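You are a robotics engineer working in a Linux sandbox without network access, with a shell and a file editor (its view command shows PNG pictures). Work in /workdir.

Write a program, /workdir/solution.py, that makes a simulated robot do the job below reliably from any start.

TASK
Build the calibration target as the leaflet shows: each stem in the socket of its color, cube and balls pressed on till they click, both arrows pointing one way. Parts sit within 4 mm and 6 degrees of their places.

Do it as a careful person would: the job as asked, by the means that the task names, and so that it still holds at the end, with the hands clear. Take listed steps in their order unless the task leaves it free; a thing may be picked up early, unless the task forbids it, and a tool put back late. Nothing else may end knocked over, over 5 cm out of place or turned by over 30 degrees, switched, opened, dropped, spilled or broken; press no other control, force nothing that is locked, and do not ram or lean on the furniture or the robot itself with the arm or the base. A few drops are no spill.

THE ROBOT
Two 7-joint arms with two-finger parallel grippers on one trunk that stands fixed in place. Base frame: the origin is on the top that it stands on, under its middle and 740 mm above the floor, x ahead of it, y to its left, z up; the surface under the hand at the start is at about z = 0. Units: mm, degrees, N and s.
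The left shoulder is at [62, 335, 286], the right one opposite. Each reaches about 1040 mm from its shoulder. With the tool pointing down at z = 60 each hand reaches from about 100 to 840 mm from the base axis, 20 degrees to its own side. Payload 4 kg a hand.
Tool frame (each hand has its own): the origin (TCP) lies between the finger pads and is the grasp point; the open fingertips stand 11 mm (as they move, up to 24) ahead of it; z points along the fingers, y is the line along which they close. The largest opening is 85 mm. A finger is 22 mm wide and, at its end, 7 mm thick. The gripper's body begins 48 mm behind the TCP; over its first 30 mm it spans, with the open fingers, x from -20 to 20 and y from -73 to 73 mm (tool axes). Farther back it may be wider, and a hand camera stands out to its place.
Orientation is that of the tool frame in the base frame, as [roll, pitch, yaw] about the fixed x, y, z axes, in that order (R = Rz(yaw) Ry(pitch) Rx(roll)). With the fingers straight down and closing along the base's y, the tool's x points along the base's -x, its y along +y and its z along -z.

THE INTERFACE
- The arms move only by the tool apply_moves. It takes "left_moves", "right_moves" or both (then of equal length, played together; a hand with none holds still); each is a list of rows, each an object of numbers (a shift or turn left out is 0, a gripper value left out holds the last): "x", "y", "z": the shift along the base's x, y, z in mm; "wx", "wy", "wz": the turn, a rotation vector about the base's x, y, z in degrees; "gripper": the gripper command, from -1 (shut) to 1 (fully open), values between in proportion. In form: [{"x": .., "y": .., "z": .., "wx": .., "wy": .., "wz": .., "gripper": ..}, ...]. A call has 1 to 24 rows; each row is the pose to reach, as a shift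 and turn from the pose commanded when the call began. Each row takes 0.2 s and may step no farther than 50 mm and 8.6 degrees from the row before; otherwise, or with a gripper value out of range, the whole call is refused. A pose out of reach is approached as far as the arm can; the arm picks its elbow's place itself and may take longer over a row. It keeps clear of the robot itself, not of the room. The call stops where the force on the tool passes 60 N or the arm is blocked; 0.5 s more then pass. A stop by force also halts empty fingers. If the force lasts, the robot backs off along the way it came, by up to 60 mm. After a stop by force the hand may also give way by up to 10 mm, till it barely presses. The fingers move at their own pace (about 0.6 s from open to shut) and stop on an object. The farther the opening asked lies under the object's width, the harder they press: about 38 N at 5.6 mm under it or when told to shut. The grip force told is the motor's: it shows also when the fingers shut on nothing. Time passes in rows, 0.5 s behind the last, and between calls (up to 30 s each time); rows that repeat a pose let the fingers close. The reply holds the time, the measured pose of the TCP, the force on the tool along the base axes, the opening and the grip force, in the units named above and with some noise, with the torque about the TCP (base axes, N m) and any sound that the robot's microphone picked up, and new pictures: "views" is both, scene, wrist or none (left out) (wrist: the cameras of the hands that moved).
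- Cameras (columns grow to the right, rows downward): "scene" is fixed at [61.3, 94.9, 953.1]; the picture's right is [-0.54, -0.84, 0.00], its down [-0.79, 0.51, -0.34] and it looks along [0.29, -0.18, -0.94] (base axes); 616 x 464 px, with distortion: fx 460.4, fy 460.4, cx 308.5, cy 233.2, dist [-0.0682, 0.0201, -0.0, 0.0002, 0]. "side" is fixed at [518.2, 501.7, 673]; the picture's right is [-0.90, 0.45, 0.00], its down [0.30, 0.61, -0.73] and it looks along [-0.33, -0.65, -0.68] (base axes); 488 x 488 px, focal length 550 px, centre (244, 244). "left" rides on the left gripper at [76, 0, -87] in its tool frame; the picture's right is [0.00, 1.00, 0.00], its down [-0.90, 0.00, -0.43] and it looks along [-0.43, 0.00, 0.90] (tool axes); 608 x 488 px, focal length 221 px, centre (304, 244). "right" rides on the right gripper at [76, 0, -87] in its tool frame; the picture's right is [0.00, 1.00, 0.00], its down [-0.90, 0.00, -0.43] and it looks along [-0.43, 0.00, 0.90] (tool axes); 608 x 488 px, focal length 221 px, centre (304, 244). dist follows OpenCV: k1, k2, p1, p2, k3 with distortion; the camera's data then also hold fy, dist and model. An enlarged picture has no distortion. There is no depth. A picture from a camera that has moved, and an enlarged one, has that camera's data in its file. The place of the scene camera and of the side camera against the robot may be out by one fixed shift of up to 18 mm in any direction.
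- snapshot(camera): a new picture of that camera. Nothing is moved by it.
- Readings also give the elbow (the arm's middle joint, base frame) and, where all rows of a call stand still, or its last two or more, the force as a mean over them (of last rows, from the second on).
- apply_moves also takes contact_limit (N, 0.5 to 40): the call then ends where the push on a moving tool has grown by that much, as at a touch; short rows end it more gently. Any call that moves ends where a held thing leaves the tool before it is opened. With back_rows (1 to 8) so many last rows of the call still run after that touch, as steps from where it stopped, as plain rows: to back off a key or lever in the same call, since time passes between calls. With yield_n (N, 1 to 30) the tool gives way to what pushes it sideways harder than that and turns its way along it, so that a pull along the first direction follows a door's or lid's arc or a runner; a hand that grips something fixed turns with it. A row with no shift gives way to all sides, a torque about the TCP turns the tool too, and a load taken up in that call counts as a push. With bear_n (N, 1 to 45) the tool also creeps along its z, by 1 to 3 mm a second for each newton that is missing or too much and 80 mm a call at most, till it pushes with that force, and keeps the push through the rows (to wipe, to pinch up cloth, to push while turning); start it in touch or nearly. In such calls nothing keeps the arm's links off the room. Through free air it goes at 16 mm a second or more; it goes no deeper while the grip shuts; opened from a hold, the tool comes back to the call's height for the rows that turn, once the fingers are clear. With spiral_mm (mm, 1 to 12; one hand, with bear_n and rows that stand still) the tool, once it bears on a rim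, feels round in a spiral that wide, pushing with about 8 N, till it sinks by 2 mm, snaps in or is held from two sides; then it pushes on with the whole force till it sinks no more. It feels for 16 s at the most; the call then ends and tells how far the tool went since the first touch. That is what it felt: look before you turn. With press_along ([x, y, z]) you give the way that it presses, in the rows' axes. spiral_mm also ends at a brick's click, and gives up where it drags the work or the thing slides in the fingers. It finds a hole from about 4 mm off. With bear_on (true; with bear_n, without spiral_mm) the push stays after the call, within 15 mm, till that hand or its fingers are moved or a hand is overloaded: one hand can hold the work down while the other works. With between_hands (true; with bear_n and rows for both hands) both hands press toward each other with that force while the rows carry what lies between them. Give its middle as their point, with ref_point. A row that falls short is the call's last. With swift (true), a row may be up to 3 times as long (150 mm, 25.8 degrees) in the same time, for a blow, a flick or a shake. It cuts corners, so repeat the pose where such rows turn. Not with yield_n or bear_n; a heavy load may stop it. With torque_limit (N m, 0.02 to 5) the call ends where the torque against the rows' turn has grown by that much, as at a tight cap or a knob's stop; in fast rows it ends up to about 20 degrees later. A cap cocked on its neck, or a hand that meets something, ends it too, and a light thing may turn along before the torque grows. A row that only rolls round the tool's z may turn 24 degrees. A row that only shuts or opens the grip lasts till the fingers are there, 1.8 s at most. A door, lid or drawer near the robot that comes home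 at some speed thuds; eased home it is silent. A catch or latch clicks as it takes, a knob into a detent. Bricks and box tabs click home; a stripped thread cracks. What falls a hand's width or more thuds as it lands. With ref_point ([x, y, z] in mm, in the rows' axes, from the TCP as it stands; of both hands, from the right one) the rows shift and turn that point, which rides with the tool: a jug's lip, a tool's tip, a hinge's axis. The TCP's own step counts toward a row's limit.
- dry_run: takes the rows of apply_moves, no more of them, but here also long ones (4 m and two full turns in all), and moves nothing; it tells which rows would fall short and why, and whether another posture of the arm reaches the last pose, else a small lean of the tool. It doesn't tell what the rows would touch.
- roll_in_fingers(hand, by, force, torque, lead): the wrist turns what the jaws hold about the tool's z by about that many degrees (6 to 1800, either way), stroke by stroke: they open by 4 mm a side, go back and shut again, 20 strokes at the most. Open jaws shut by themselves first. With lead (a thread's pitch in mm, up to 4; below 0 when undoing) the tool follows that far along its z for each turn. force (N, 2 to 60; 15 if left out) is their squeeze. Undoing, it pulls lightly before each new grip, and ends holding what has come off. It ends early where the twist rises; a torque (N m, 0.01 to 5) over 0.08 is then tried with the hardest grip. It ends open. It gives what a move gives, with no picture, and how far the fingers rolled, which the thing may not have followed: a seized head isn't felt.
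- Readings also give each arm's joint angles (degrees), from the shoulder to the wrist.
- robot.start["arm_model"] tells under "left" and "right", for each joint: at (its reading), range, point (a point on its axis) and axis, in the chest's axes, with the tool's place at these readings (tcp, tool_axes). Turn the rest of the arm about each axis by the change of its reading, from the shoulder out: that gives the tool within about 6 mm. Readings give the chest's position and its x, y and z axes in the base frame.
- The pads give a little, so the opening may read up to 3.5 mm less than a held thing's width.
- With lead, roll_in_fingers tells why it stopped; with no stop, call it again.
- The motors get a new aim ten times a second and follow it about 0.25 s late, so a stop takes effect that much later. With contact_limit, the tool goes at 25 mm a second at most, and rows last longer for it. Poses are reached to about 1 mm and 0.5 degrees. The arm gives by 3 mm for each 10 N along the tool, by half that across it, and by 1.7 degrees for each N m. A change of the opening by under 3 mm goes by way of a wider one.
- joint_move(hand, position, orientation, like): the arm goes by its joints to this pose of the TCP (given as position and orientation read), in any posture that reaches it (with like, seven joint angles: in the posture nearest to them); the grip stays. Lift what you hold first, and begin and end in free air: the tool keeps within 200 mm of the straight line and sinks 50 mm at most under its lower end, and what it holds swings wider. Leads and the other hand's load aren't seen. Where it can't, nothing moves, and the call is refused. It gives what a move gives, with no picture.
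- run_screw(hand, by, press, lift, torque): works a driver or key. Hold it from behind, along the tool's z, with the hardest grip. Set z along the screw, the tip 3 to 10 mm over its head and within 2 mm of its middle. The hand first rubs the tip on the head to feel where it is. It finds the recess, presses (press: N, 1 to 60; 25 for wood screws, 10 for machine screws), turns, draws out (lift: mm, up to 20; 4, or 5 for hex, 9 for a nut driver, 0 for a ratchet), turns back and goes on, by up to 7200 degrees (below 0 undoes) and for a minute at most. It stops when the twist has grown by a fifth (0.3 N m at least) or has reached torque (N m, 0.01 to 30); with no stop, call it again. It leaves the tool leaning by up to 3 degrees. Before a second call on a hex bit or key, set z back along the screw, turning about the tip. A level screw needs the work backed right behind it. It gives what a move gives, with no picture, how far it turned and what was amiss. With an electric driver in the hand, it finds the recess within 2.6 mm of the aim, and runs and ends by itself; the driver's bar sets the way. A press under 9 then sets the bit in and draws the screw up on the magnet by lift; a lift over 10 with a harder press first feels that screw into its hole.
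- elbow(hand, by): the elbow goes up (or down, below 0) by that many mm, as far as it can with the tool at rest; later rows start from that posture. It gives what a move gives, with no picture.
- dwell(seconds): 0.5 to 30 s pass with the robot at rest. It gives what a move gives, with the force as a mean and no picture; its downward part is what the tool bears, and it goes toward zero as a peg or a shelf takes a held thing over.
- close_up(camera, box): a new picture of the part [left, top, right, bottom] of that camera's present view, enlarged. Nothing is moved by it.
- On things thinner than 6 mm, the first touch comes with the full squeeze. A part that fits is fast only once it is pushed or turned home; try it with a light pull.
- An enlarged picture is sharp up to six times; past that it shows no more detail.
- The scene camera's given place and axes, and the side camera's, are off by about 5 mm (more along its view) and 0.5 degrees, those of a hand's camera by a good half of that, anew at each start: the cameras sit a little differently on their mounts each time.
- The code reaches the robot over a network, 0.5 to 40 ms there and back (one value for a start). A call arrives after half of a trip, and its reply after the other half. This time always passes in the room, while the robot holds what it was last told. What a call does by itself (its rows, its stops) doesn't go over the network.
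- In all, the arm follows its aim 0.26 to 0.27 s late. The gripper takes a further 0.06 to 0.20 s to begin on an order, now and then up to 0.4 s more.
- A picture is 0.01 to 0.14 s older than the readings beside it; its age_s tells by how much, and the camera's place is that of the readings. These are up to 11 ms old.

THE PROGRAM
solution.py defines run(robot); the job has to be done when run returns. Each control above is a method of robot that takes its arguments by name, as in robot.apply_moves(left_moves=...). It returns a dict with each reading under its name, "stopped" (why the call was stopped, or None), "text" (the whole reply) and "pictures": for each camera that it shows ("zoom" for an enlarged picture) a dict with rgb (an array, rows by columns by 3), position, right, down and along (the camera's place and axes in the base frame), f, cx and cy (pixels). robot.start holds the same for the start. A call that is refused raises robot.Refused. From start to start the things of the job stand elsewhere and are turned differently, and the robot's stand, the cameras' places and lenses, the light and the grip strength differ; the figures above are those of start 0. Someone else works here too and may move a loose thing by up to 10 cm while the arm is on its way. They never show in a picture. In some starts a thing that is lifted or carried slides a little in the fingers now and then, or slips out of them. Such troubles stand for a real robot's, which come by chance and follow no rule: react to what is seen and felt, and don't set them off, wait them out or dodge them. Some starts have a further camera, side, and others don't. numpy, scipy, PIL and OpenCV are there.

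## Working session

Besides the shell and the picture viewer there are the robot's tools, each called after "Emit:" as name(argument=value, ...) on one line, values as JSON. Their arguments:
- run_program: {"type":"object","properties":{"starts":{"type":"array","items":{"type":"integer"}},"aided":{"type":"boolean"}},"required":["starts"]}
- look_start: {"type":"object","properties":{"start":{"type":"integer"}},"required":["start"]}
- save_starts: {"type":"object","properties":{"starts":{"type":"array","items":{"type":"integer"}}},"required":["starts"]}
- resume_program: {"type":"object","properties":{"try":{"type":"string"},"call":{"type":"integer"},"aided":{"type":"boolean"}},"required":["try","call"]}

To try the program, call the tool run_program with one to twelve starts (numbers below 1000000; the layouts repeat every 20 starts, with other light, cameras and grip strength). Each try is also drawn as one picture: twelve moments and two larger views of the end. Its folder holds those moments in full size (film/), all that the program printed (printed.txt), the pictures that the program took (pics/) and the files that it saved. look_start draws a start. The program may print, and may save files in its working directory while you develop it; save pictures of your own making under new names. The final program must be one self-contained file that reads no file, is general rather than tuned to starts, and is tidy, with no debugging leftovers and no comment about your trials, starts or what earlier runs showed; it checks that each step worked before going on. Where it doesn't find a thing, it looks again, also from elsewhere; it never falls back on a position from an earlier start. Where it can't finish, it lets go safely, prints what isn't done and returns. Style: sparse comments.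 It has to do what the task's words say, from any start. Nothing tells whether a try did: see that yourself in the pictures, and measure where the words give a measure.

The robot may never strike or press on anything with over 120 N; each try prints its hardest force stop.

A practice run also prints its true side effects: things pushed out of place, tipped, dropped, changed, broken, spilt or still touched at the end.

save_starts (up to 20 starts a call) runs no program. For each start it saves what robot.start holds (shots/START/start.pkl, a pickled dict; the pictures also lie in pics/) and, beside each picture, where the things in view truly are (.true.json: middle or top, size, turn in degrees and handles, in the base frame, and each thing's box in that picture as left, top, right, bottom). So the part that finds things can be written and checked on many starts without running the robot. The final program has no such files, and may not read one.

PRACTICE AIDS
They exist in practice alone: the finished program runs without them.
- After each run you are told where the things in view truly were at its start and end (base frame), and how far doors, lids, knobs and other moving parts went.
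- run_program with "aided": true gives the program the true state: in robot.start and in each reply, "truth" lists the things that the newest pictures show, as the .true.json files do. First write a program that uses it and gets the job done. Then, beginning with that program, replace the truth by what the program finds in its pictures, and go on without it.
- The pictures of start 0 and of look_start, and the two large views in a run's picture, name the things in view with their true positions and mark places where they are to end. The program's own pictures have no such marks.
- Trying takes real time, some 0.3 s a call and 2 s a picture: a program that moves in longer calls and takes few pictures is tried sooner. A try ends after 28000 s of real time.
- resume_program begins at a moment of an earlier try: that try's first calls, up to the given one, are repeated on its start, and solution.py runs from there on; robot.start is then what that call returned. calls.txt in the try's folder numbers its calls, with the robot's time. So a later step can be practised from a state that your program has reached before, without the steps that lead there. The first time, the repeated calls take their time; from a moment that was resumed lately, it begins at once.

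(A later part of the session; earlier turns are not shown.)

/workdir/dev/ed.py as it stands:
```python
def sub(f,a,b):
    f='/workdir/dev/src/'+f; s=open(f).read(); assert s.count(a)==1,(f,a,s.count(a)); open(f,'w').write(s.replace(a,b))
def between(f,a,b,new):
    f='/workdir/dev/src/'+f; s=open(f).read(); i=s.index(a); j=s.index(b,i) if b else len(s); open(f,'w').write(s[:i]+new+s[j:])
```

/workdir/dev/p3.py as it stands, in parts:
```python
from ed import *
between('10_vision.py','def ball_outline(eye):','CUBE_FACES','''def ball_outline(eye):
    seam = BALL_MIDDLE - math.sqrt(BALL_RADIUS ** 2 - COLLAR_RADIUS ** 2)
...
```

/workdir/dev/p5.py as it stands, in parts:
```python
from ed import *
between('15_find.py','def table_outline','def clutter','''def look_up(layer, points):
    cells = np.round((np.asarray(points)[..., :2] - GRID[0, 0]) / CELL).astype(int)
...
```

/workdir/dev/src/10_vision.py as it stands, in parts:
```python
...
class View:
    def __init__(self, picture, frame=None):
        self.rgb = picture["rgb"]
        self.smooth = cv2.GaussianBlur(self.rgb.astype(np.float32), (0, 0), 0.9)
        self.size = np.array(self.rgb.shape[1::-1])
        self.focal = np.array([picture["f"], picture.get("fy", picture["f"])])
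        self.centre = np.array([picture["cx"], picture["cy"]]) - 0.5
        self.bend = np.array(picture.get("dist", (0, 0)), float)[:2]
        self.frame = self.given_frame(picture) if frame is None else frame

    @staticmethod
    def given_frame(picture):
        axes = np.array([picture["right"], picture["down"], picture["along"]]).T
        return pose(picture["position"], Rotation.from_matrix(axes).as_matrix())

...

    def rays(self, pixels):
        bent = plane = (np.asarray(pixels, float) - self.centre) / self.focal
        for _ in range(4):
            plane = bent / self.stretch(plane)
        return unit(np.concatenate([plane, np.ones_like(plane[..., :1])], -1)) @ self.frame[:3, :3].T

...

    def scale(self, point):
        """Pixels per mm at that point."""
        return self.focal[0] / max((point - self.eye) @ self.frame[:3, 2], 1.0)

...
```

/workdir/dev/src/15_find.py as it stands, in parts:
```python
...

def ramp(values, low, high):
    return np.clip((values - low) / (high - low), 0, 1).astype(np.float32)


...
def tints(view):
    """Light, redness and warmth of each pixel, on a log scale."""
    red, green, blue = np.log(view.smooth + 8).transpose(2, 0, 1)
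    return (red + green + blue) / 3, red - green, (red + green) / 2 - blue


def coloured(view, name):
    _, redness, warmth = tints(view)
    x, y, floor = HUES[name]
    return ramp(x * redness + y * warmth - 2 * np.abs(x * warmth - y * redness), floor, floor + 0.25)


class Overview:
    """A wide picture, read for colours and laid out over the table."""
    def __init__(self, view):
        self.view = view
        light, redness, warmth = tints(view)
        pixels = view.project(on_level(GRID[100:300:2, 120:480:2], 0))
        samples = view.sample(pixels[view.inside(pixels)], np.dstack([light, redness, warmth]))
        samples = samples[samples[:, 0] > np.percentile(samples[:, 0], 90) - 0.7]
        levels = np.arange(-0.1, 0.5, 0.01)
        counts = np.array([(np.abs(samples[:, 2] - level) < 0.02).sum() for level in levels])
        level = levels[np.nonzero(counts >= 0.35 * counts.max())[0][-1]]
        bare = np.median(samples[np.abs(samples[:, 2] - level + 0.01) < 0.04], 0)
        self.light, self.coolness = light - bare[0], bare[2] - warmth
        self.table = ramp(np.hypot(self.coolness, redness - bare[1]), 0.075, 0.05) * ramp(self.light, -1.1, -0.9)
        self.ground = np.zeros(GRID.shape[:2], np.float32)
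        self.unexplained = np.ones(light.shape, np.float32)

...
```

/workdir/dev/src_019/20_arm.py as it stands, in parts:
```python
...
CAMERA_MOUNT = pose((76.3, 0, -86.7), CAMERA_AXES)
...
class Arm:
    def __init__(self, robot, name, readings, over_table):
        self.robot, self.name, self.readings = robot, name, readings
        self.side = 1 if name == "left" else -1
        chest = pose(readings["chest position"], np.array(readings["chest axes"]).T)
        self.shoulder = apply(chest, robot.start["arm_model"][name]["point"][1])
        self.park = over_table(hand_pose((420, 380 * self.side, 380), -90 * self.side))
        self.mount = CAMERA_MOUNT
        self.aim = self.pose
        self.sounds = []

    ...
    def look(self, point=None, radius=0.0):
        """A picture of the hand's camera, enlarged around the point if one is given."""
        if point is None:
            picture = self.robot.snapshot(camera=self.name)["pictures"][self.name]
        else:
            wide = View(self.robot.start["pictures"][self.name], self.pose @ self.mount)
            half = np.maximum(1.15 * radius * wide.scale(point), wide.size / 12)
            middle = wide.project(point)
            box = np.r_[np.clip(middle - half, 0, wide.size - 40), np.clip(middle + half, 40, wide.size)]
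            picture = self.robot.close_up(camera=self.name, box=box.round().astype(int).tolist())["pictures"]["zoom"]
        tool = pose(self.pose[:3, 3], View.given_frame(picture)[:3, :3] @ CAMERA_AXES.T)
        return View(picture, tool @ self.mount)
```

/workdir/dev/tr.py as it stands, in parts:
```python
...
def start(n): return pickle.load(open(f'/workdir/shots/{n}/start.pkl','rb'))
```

Emit:
save_starts(starts=[120,121,122,123,124,125,126,127,128,129,130,131,132,133,134,135,136,137,138,139])

```text
shots/120: start.pkl, pics/000_scene.true.json, pics/000_right.true.json, pics/000_left.true.json, pics/000_side.true.json
shots/121: start.pkl, pics/000_scene.true.json, pics/000_right.true.json, pics/000_left.true.json, pics/000_side.true.json
shots/122: start.pkl, pics/000_scene.true.json, pics/000_right.true.json, pics/000_left.true.json, pics/000_side.true.json
shots/123: start.pkl, pics/000_scene.true.json, pics/000_right.true.json, pics/000_left.true.json, pics/000_side.true.json
shots/124: start.pkl, pics/000_scene.true.json, pics/000_right.true.json, pics/000_left.true.json, pics/000_side.true.json
shots/125: start.pkl, pics/000_scene.true.json, pics/000_right.true.json, pics/000_left.true.json, pics/000_side.true.json
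shots/126: start.pkl, pics/000_scene.true.json, pics/000_right.true.json, pics/000_left.true.json, pics/000_side.true.json
shots/127: start.pkl, pics/000_scene.true.json, pics/000_right.true.json, pics/000_left.true.json, pics/000_side.true.json
shots/128: start.pkl, pics/000_scene.true.json, pics/000_right.true.json, pics/000_left.true.json, pics/000_side.true.json
shots/129: start.pkl, pics/000_scene.true.json, pics/000_right.true.json, pics/000_left.true.json, pics/000_side.true.json
shots/130: start.pkl, pics/000_scene.true.json, pics/000_right.true.json, pics/000_left.true.json, pics/000_side.true.json
shots/131: start.pkl, pics/000_scene.true.json, pics/000_right.true.json, pics/000_left.true.json, pics/000_side.true.json
shots/132: start.pkl, pics/000_scene.true.json, pics/000_right.true.json, pics/000_left.true.json, pics/000_side.true.json
shots/133: start.pkl, pics/000_scene.true.json, pics/000_right.true.json, pics/000_left.true.json, pics/000_side.true.json
shots/134: start.pkl, pics/000_scene.true.json, pics/000_right.true.json, pics/000_left.true.json, pics/000_side.true.json
shots/135: start.pkl, pics/000_scene.true.json, pics/000_right.true.json, pics/000_left.true.json, pics/000_side.true.json
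shots/136: start.pkl, pics/000_scene.true.json, pics/000_right.true.json, pics/000_left.true.json, pics/000_side.true.json
shots/137: start.pkl, pics/000_scene.true.json, pics/000_right.true.json, pics/000_left.true.json, pics/000_side.true.json
shots/138: start.pkl, pics/000_scene.true.json, pics/000_right.true.json, pics/000_left.true.json, pics/000_side.true.json
shots/139: start.pkl, pics/000_scene.true.json, pics/000_right.true.json, pics/000_left.true.json, pics/000_side.true.json
```

Emit:
save_starts(starts=[140,141,142,143,144,145,146,147,148,149,150,151,152,153,154,155,156,157,158,159])

```text
shots/140: start.pkl, pics/000_scene.true.json, pics/000_right.true.json, pics/000_left.true.json, pics/000_side.true.json
shots/141: start.pkl, pics/000_scene.true.json, pics/000_right.true.json, pics/000_left.true.json, pics/000_side.true.json
shots/142: start.pkl, pics/000_scene.true.json, pics/000_right.true.json, pics/000_left.true.json, pics/000_side.true.json
shots/143: start.pkl, pics/000_scene.true.json, pics/000_right.true.json, pics/000_left.true.json, pics/000_side.true.json
shots/144: start.pkl, pics/000_scene.true.json, pics/000_right.true.json, pics/000_left.true.json, pics/000_side.true.json
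shots/145: start.pkl, pics/000_scene.true.json, pics/000_right.true.json, pics/000_left.true.json, pics/000_side.true.json
shots/146: start.pkl, pics/000_scene.true.json, pics/000_right.true.json, pics/000_left.true.json, pics/000_side.true.json
shots/147: start.pkl, pics/000_scene.true.json, pics/000_right.true.json, pics/000_left.true.json, pics/000_side.true.json
shots/148: start.pkl, pics/000_scene.true.json, pics/000_right.true.json, pics/000_left.true.json, pics/000_side.true.json
shots/149: start.pkl, pics/000_scene.true.json, pics/000_right.true.json, pics/000_left.true.json, pics/000_side.true.json
shots/150: start.pkl, pics/000_scene.true.json, pics/000_right.true.json, pics/000_left.true.json, pics/000_side.true.json
shots/151: start.pkl, pics/000_scene.true.json, pics/000_right.true.json, pics/000_left.true.json, pics/000_side.true.json
shots/152: start.pkl, pics/000_scene.true.json, pics/000_right.true.json, pics/000_left.true.json, pics/000_side.true.json
shots/153: start.pkl, pics/000_scene.true.json, pics/000_right.true.json, pics/000_left.true.json, pics/000_side.true.json
shots/154: start.pkl, pics/000_scene.true.json, pics/000_right.true.json, pics/000_left.true.json, pics/000_side.true.json
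shots/155: start.pkl, pics/000_scene.true.json, pics/000_right.true.json, pics/000_left.true.json, pics/000_side.true.json
shots/156: start.pkl, pics/000_scene.true.json, pics/000_right.true.json, pics/000_left.true.json, pics/000_side.true.json
shots/157: start.pkl, pics/000_scene.true.json, pics/000_right.true.json, pics/000_left.true.json, pics/000_side.true.json
shots/158: start.pkl, pics/000_scene.true.json, pics/000_right.true.json, pics/000_left.true.json, pics/000_side.true.json
shots/159: start.pkl, pics/000_scene.true.json, pics/000_right.true.json, pics/000_left.true.json, pics/000_side.true.json
```

```bash
cd /workdir/dev; grep -n "\.cast(\|\.rays(" src/*.py; cat > p7.py <<'EOF'
from ed import *
between('10_vision.py','    def rays(self','    def scale(self','')
sub('10_vision.py','''        self.frame = self.given_frame(picture) if frame is None else frame
''','''        self.frame = self.given_frame(picture) if frame is None else frame
        self.cast = cast
''')
sub('10_vision.py','def __init__(self, picture, frame=None):','def __init__(self, picture, frame=None, cast=(0.0, 0.0)):')
between('15_find.py','HUES = ','def ramp','''TABLE_TINT = (0.07, 0.17)
HUES = {"red": (0.88, 0.48, 0.12), "yellow": (0.2, 0.98, 0.3),
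        "green": (-0.9, 0.44, 0.1), "blue": (-0.44, -0.9, 0.15)}


''')
sub('15_find.py','''    _, redness, warmth = tints(view)
    x, y, floor = HUES[name]
''','''    """How surely each pixel has that colour, the camera's cast taken out."""
    redness, warmth = (tint - cast for tint, cast in zip(tints(view)[1:], view.cast))
    x, y, floor = HUES[name]
''')
sub('15_find.py','np.arange(-0.1, 0.5, 0.01)','np.arange(-0.15, 0.6, 0.01)')
sub('15_find.py','''        self.light, self.coolness = light''','''        view.cast = bare[1:] - TABLE_TINT
        self.light, self.coolness = light''')
sub('20_arm.py','''        self.mount = CAMERA_MOUNT
''','''        self.mount = CAMERA_MOUNT
        self.cast = Overview(View(robot.start["pictures"][name])).view.cast
''')
sub('20_arm.py','return View(picture, tool @ self.mount)','return View(picture, tool @ self.mount, self.cast)')
EOF
python3 p7.py; ./build.sh; cat t3.py
```

```text
src/10_vision.py:39:        rays = self.rays(pixels)
from viz import *
from tr import *
import time,sys,sol
op=sol.peaks; SC=[]
def pk(score,*a,**k):
    r=op(score,*a,**k); SC[:]=[score[x] for x in r]; return r
sol.peaks=pk
for n in range(20):
    s=start(n);T=truth(n); t0=time.time()
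    O=[Overview(View(s['pictures'][c])) for c in sys.argv[1].split(',')]
    def err(P,name): return min([np.hypot(*(P[:2,3]-t['centre'][:2])) for t in T if t['name']==name]+[999])
    B=find_base(O)
    def rep(C,name):
        r=[(err(c,name),x) for c,x in zip(C,SC) if gap(c,B)[0]>88]
        return ','.join('%.0f'%(10*x) for e,x in r if e<26)+'/'+','.join('%.0f'%(10*x)+('n' if e<60 else '') for e,x in r if e>=26)
    o=f'{n:2d} cube '+rep(find_cubes(O),'code cube')
    for c in SOCKETS: o+='  '+c[0]+' '+rep(find_stems(O,c),c+' stem')
    o+='  balls '+rep(find_balls(O),'marker ball')
    print(o)
```

```bash
cd /workdir; ls; ls dev dev/src; wc -l dev/src/*
```

```text
__pycache__
dev
pics
runs
shots
solution.py
start0
dev:
build.sh
dl.sh
e1.py
e2.py
e3.py
e4.py
e5.py
e6.py
e7.py
ed.py
first.py
geo1.py
geo2.py
geo3.py
geo4.py
harvest.py
hs.py
kin.py
log.txt
m.png
mont.py
old_20_arm.py
p1.py
p2.py
p3.py
p4.py
p5.py
p6.py
p7.py
replay.py
scenes0.png
scenes12.png
scenes18.png
scenes6.png
sets
sol.py
src
src_011
src_017
src_018
src_019
sumry.sh
t1.py
t10.py
t11.py
t12.py
t13.py
t14.py
t15.py
t16.py
t17.py
t18.py
t19.py
t2.py
t20.py
t21.py
t22.py
t3.py
t4.py
t5.py
t6.py
t7.py
t8.py
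t9.py
tr.py
viz.py
xl2.py
xlib.py

dev/src:
00_head.py
10_vision.py
15_find.py
20_arm.py
30_parts.py
40_job.py
80_debug.py
85_drop.py.txt
90_record.py
  109 dev/src/00_head.py
  305 dev/src/10_vision.py
  192 dev/src/15_find.py
  195 dev/src/20_arm.py
  222 dev/src/30_parts.py
  642 dev/src/40_job.py
   61 dev/src/80_debug.py
   38 dev/src/85_drop.py.txt
   24 dev/src/90_record.py
 1788 total
```

```bash
cd /workdir/dev; cat src/00_head.py src/10_vision.py
```

```text
"""Builds the calibration target in the leaflet's order: cube, stems, balls.

Units are mm, degrees and N. A pose is a 4x4 matrix in the robot's base frame.
"""
import math
import re
from contextlib import suppress
from functools import partial
from itertools import cycle, product

import cv2
import numpy as np
from scipy.spatial.transform import Rotation

# The base: origin on the table under its middle, x along its arrow.
DISC_RADIUS, DISC_TOP = 88.0, 13.0
SOCKET_RADIUS, SOCKET_BORE, SOCKET_TOP = 11.0, 4.2, 32.0
SOCKETS = {"blue": (-48, -50), "green": (-52, 46), "yellow": (34, 60), "red": (40, -56)}
POST_TOP, PEG_TOP = 34.0, 46.0

# The parts: origin in the middle of the lower end, z up, the cube's x along its arrow.
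CUBE_SIDE = 40.0
STEM_LENGTH = {"blue": 124.0, "green": 104.0, "yellow": 84.0, "red": 64.0}
STEM_RADIUS, FOOT_RADIUS, FOOT_LENGTH, PIN_RADIUS, PIN_LENGTH = 5.92, 4.0, 16.0, 3.0, 8.0
HOLDER_TOP = 22.0
BALL_RADIUS, BALL_MIDDLE, COLLAR_RADIUS = 12.5, 18.5, 9.0

FLOORS = (0.0, DISC_TOP, HOLDER_TOP)
UPRIGHT = 8.0
X, Y, Z = np.eye(3)


class Trouble(Exception):
    """A step did not work; it may be tried again."""


# ---------------------------------------------------------------- geometry

def pose(position=(0, 0, 0), axes=np.eye(3)):
    result = np.eye(4)
    result[:3, :3], result[:3, 3] = axes, position
    return result


def shift(x=0.0, y=0.0, z=0.0):
    return pose((x, y, z))


def turn(x=0.0, y=0.0, z=0.0):
    return pose(axes=Rotation.from_rotvec([x, y, z], degrees=True).as_matrix())


def nudge(step):
    return shift(*step[:3]) @ turn(*step[3:])


def inverse(frame):
    return pose(-frame[:3, 3] @ frame[:3, :3], frame[:3, :3].T)


def apply(frame, points):
    return np.asarray(points, float) @ frame[:3, :3].T + frame[:3, 3]


def difference(start, end):
    """Shift and rotation vector, along the base axes, that lead from start to end."""
    spin = Rotation.from_matrix(end[:3, :3] @ start[:3, :3].T).as_rotvec(degrees=True)
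    return np.r_[end[:3, 3] - start[:3, 3], spin]


def gap(start, end):
    step = difference(start, end)
    return np.linalg.norm(step[:3]), np.linalg.norm(step[3:])


def unit(vectors):
    return vectors / np.maximum(np.linalg.norm(vectors, axis=-1, keepdims=True), 1e-9)


def wrap(angle):
    return (angle + 180) % 360 - 180


def heading(vector):
    return math.degrees(math.atan2(vector[1], vector[0]))


def slant_of(direction):
    return math.degrees(math.acos(np.clip(direction[2], -1, 1)))


def lean(frame):
    return slant_of(frame[:3, 2])


def slanted(point, yaw, slant):
    """A frame whose z leans by slant toward the direction yaw."""
    return pose(point) @ turn(z=yaw) @ turn(y=slant)


def flat(point, yaw=0.0, z=0.0):
    return shift(point[0], point[1], z) @ turn(z=yaw)


def hand_pose(point, yaw, pitch=0.0):
    """Fingers down, camera on the side that yaw names; pitch leans the wrist to that side."""
    return slanted(point, yaw, pitch) @ turn(x=180)


# ---------------------------------------------------------------- pictures

class View:
    def __init__(self, picture, frame=None, cast=(0.0, 0.0)):
        self.rgb = picture["rgb"]
        self.smooth = cv2.GaussianBlur(self.rgb.astype(np.float32), (0, 0), 0.9)
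        self.size = np.array(self.rgb.shape[1::-1])
        self.focal = np.array([picture["f"], picture.get("fy", picture["f"])])
        self.centre = np.array([picture["cx"], picture["cy"]]) - 0.5
        self.bend = np.array(picture.get("dist", (0, 0)), float)[:2]
        self.frame = self.given_frame(picture) if frame is None else frame
        self.cast = cast

    @staticmethod
    def given_frame(picture):
        axes = np.array([picture["right"], picture["down"], picture["along"]]).T
        return pose(picture["position"], Rotation.from_matrix(axes).as_matrix())

    @property
    def eye(self):
        return self.frame[:3, 3]

    def stretch(self, plane):
        square = np.minimum((plane ** 2).sum(-1, keepdims=True), 4)
        return 1 + self.bend[0] * square + self.bend[1] * square ** 2

    def project(self, points):
        local = (np.asarray(points, float) - self.eye) @ self.frame[:3, :3]
        plane = local[..., :2] / np.maximum(local[..., 2:], 1e-3)
        return self.centre + self.focal * plane * self.stretch(plane)

    def scale(self, point):
        """Pixels per mm at that point."""
        return self.focal[0] / max((point - self.eye) @ self.frame[:3, 2], 1.0)

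    def inside(self, pixels, margin=1):
        return ((pixels >= margin) & (pixels <= self.size - 1 - margin)).all(-1)

    def sample(self, pixels, image=None):
        image = self.smooth if image is None else image
        grid = np.clip(pixels, -9, 9999).astype(np.float32)
        grid = grid if grid.ndim == 3 else grid[None]
        values = cv2.remap(image, grid[..., 0], grid[..., 1], cv2.INTER_LINEAR,
                           borderMode=cv2.BORDER_REPLICATE)
        return values if np.ndim(pixels) == 3 else values[0]


# ---------------------------------------------------------------- outlines
# An outline lists visible edge points in the part's frame. Each row holds the point,
# the tangent, the outward direction and the tone: 1 where the inside is the brighter
# side, -1 where it is the darker, 0 where it may be either.

def edge_rows(points, tangents, outward, tone):
    points, tangents, outward = np.broadcast_arrays(points, tangents, outward)
    return np.c_[points, tangents, outward, np.full(len(points), tone)]


def ring(centre, radius, tone=0, count=40, axis=Z):
    first = unit(np.cross(axis, X if abs(axis[0]) < 0.9 else Y))
    angles = np.arange(count)[:, None] * 2 * np.pi / count
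    outward = np.cos(angles) * first + np.sin(angles) * np.cross(axis, first)
    return edge_rows(centre + radius * outward, np.cross(axis, outward), outward, tone)


def line(start, end, outward, tone=0, count=10):
    share = (np.arange(count)[:, None] + 1) / (count + 1)
    return edge_rows(start + share * (end - start), unit(end - start), outward, tone)


def polygon(corners, tone, spacing):
    """The corners run anticlockwise in the plane z = 0."""
    corners = np.c_[corners, np.zeros(len(corners))]
    return np.vstack([line(a, b, unit(np.cross(b - a, Z)), tone, int(np.linalg.norm(b - a) / spacing) + 1)
                      for a, b in zip(corners, np.roll(corners, -1, 0))])


def placed(frame, rows):
    axes = frame[:3, :3].T
    return np.c_[apply(frame, rows[:, :3]), rows[:, 3:6] @ axes, rows[:, 6:9] @ axes, rows[:, 9]]


def flanks(eye, radius, low, high, count):
    rows, distance = [np.zeros((0, 10))], np.hypot(*eye[:2])
    if distance > 1.5 * radius:
        for angle in math.atan2(eye[1], eye[0]) + np.array([-1, 1]) * math.acos(radius / distance):
            outward = np.array([math.cos(angle), math.sin(angle), 0])
            rows.append(line(radius * outward + low * Z, radius * outward + high * Z, outward, 0, count))
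    return np.vstack(rows)


def cylinder(eye, radius, low, high, count):
    """Both rims and both flanks, hidden stretches included."""
    rims = [ring(z * Z, radius, 0, 32) for z in (low, high)]
    return np.vstack([*rims, flanks(eye, radius, low, high, count)])


def unhidden(rows, eye, girth):
    """Drops what a turned body, of radius girth(z), hides from the eye."""
    steps = np.geomspace(0.6, 60, 28)[:, None, None]
    path = rows[:, :3] + steps * unit(eye - rows[:, :3])
    return rows[~(np.hypot(path[..., 0], path[..., 1]) < girth(path[..., 2]) - 0.08).any(0)]


def stem_girth(length, z):
    shoulder = length - PIN_LENGTH
    profile = [(0, FOOT_RADIUS - 1), (1, FOOT_RADIUS), (FOOT_LENGTH, FOOT_RADIUS),
               (FOOT_LENGTH + 0.4, STEM_RADIUS), (shoulder - 0.5, STEM_RADIUS), (shoulder - 0.1, STEM_RADIUS - 0.5),
               (shoulder, PIN_RADIUS), (length - 1, PIN_RADIUS), (length, PIN_RADIUS - 1)]
    return np.interp(z, *zip(*profile), left=0, right=0)


def stem_outline(length, eye, above=0.0):
    shoulder = length - PIN_LENGTH
    rows = np.vstack([cylinder(eye, FOOT_RADIUS, 1.0, FOOT_LENGTH, 8),
                      cylinder(eye, STEM_RADIUS, FOOT_LENGTH + 0.4, shoulder - 0.5, 24),
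                      cylinder(eye, PIN_RADIUS, shoulder, length - 1.0, 5)])
    return unhidden(rows[rows[:, 2] >= above], eye, partial(stem_girth, length))


def ball_girth(z):
    sphere = np.sqrt(np.maximum(BALL_RADIUS ** 2 - (z - BALL_MIDDLE) ** 2, 0))
    return np.maximum(sphere, COLLAR_RADIUS * ((z > 0) & (z < BALL_MIDDLE)))


def sphere_outline(eye, middle=BALL_MIDDLE * Z):
    share = BALL_RADIUS / np.linalg.norm(eye - middle)
    axis = unit(eye - middle)
    return ring(middle + BALL_RADIUS * share * axis, BALL_RADIUS * math.sqrt(1 - share ** 2), 0, 60, axis)


def ball_outline(eye):
    seam = BALL_MIDDLE - math.sqrt(BALL_RADIUS ** 2 - COLLAR_RADIUS ** 2)
    rows = [sphere_outline(eye), cylinder(eye, COLLAR_RADIUS, 0.0, seam, 6), ring(0 * Z, COLLAR_RADIUS, 0, 45)]
    return unhidden(np.vstack(rows), eye, ball_girth)


CUBE_FACES = [turn(), turn(y=90), turn(y=-90), turn(x=90), turn(x=-90)]
CODE_SQUARE = polygon(14.12 * np.array([(1, 1), (-1, 1), (-1, -1), (1, -1)]), -1, 2.0)
CUBE_ARROW = polygon([(12, 0), (-1, 10.3), (-1, 3.6), (-11, 3.6), (-11, -3.6), (-1, -3.6), (-1, -10.3)], 1, 2.0)


def cube_outline(eye):
    rows = [np.zeros((0, 10))]
    for index, face in enumerate(CUBE_FACES):
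        frame = shift(z=CUBE_SIDE / 2) @ face @ shift(z=CUBE_SIDE / 2 + 0.3)
        if unit(eye - frame[:3, 3]) @ frame[:3, 2] > 0.25:
            rows.append(placed(frame, np.vstack([CODE_SQUARE, CUBE_ARROW]) if index == 0 else CODE_SQUARE))
    return np.vstack(rows)


def base_outline(eye, empty=tuple(SOCKETS)):
    rows = []
    for colour, (x, y) in SOCKETS.items():
        rows.append(ring(np.array([x, y, SOCKET_TOP]), SOCKET_RADIUS, 1, 36))
        if colour in empty:
            rows.append(ring(np.array([x, y, SOCKET_TOP]), SOCKET_BORE, -1, 28))
    rim = ring(DISC_TOP * Z, DISC_RADIUS, -1, 90)
    rows.append(rim[((eye - rim[:, :3]) * rim[:, 6:9]).sum(1) < 0])
    return np.vstack(rows)


# ---------------------------------------------------------------- fitting outlines to edges

def in_picture(view, rows):
    """Pixels and outward picture normals of an outline in the base frame."""
    pixels = view.project(rows[:, :3])
    tangents = view.project(rows[:, :3] + 0.05 * rows[:, 3:6]) - pixels
    normals = unit(tangents[:, ::-1] * (1, -1))
    outward = view.project(rows[:, :3] + 0.05 * rows[:, 6:9]) - pixels
    return pixels, normals * np.where((normals * outward).sum(1) < 0, -1, 1)[:, None]


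def contrast(inner, outer, tone):
    """Relative strength of an edge of the expected tone."""
    step = inner - outer
    strength = np.where(tone == 0, np.linalg.norm(step, axis=-1) / 1.4,
                        tone * (inner.max(-1) - outer.max(-1)))
    return strength / (0.5 * (inner + outer).mean(-1) + 40)


def nearest_edges(view, rows, reach):
    """For each outline point: the edge pixel, the normal, its offset and whether there is an edge."""
    pixels, normals = in_picture(view, rows)
    span = max(3.0, reach * view.scale(rows[:, :3].mean(0)))
    offsets = np.arange(-math.ceil(span) - 1, math.ceil(span) + 1.1, 0.5)
    profile = view.sample(pixels[:, None] + offsets[:, None] * normals[:, None])
    inner, outer, offsets = profile[:, :-4], profile[:, 4:], offsets[2:-2]
    strength = contrast(inner, outer, rows[:, 9:])
    peak = (strength[:, 1:-1] >= strength[:, :-2]) & (strength[:, 1:-1] > strength[:, 2:])
    merit = peak * np.sqrt(np.maximum(strength[:, 1:-1], 0)) * np.exp(-(offsets[1:-1] / span) ** 2)
    best = merit.argmax(1) + 1
    index = np.arange(len(rows))
    slope = np.linalg.norm(inner - outer, axis=-1)
    before, at, after = (slope[index, best + k] for k in (-1, 0, 1))
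    offset = offsets[best] + 0.25 * np.clip((before - after) / np.minimum(before - 2 * at + after, -1e-6), -2, 2)
    found = (merit.max(1) > 0) & (strength[index, best] > 0.035) & view.inside(pixels, 3)
    return pixels + offset[:, None] * normals, normals, offset, found


def solve(misses, start, spread, tolerance, worth):
    """Robust least squares with a prior about zero; all the misses count as worth independent ones."""
    values = start.copy()
    for _ in range(2):
        miss = misses(values)
        slopes = np.array([(misses(values + 1e-3 * e) - miss) / 1e-3 for e in np.eye(len(values))]).T
        weights = worth / max(len(miss), worth) / (1 + (miss / tolerance) ** 2) ** 1.5 / 0.3 ** 2
        normal = slopes.T @ (slopes * weights[:, None]) + np.diag(spread ** -2.0)
        values -= np.linalg.solve(normal, slopes.T @ (weights * miss) + values / spread ** 2)
    return values


def fit(views, outline, place, spread, reach, start=0.0):
    """Fits the values of place(values, view), a part's pose, to the views' edges.

    Gives the values and the share of the outline that lies on edges.
    """
    spread = np.maximum(np.asarray(spread, float), 1e-3)
    values = np.zeros(len(spread)) + start
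    reaches = np.r_[np.geomspace(reach, 0.4, 5), 0.4]
    for step, width in enumerate(reaches):
        marks, hits = [], [np.zeros(1)]
        for view in views:
            frame = place(values, view)
            rows = outline(apply(inverse(frame), view.eye))
            if len(rows):
                edges, normals, offsets, found = nearest_edges(view, placed(frame, rows), width)
                scale = view.scale(frame[:3, 3])
                marks.append((view, rows[found, :3], edges[found], normals[found] / scale))
                hits.append(found & (np.abs(offsets) < max(1.2, 0.25 * scale)))
        if step == len(reaches) - 1 or not marks:
            return values, np.concatenate(hits).mean()

        def misses(trial):
            return np.concatenate([((view.project(apply(place(trial, view), points)) - edges) * normals).sum(1)
                                   for view, points, edges, normals in marks])

        values = solve(misses, values, spread, 0.4 * width, 20 * len(views) ** 2)


def locate(views, outline, guess, spread, reach=2.0, about=None):
    """Refines a part's pose; spread bounds its shifts and turns in the frame about."""
    about = guess if about is None else about
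    rest = inverse(about) @ guess

    def place(values, _view=None):
        return about @ nudge(values) @ rest

    values, support = fit(views, outline, place, spread, reach)
    return place(values), support


def share_on_edges(view, outline, frame):
    return locate([view], outline, frame, np.zeros(6), 0.4)[1]


def merits(view, outline, guesses, blur):
    """How well each guess's outline lies on the picture's edges, at a coarse scale."""
    width = max(1.0, blur * view.scale(guesses[0][:3, 3]))
    image = cv2.GaussianBlur(view.smooth, (0, 0), 0.5 * width)
    result, rows, seen_from = [], None, None
    for guess in guesses:
        eye = apply(inverse(guess), view.eye)
        if rows is None or unit(eye) @ seen_from < 0.995:
            rows, seen_from = outline(eye), unit(eye)
        if not len(rows):
            result.append(0.0)
            continue
        pixels, normals = in_picture(view, placed(guess, rows))
        inner, outer = view.sample(np.array([pixels - width * normals, pixels + width * normals]), image)
        strength = np.clip(contrast(inner, outer, rows[:, 9]), -0.3, 0.3) * view.inside(pixels)
        result.append(strength.sum() / (len(rows) + 10))
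    return np.array(result)


def likeliest(views, outline, guesses, blur, count=3):
    total = sum(merits(view, outline, guesses, blur) for view in views)
    return [guesses[i] for i in np.argsort(total)[::-1][:count]]


def search(views, outline, guesses, spread, radius, step, middle=0 * Z):
    """The pose within the radius of any guess that fits the pictures best, and its support."""
    offsets = np.arange(-radius, radius + 0.1, step)
    around = [shift(x, y) @ guess for guess in guesses for x, y in product(offsets, repeat=2)]
    fits = [locate(views, outline, guess, spread, step, pose(apply(guess, middle)))
            for guess in guesses[:1] + likeliest(views, outline, around, step / 2)]
    return max(fits, key=lambda found: found[1])


def find_sphere(views, middles):
    """The one of those points round which the views show the sharpest rim of a ball."""
    total, centre = 0, middles.mean(0)
    for view in views:
        rows = sphere_outline(view.eye - centre, 0 * Z)
        width = max(1.0, 0.75 * view.scale(centre))
        across = width * in_picture(view, placed(pose(centre), rows))[1]
        along = across[:, ::-1] * (1, -1)
        pixels = view.project(middles[:, None] + rows[:, :3])
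        core, inner, outer, beyond, left, right = (
            view.sample(pixels + step) for step in (-3 * across, -across, across, 3 * across, -along, along))
        sharpness = (contrast(inner, outer, 0) - contrast(left, right, 0)
                     - (contrast(core, inner, 0) + contrast(outer, beyond, 0)) / 2)
        total = total + (np.tanh(np.maximum(sharpness, 0) / 0.08) * view.inside(pixels)).mean(1)
    return middles[total.argmax()]
```

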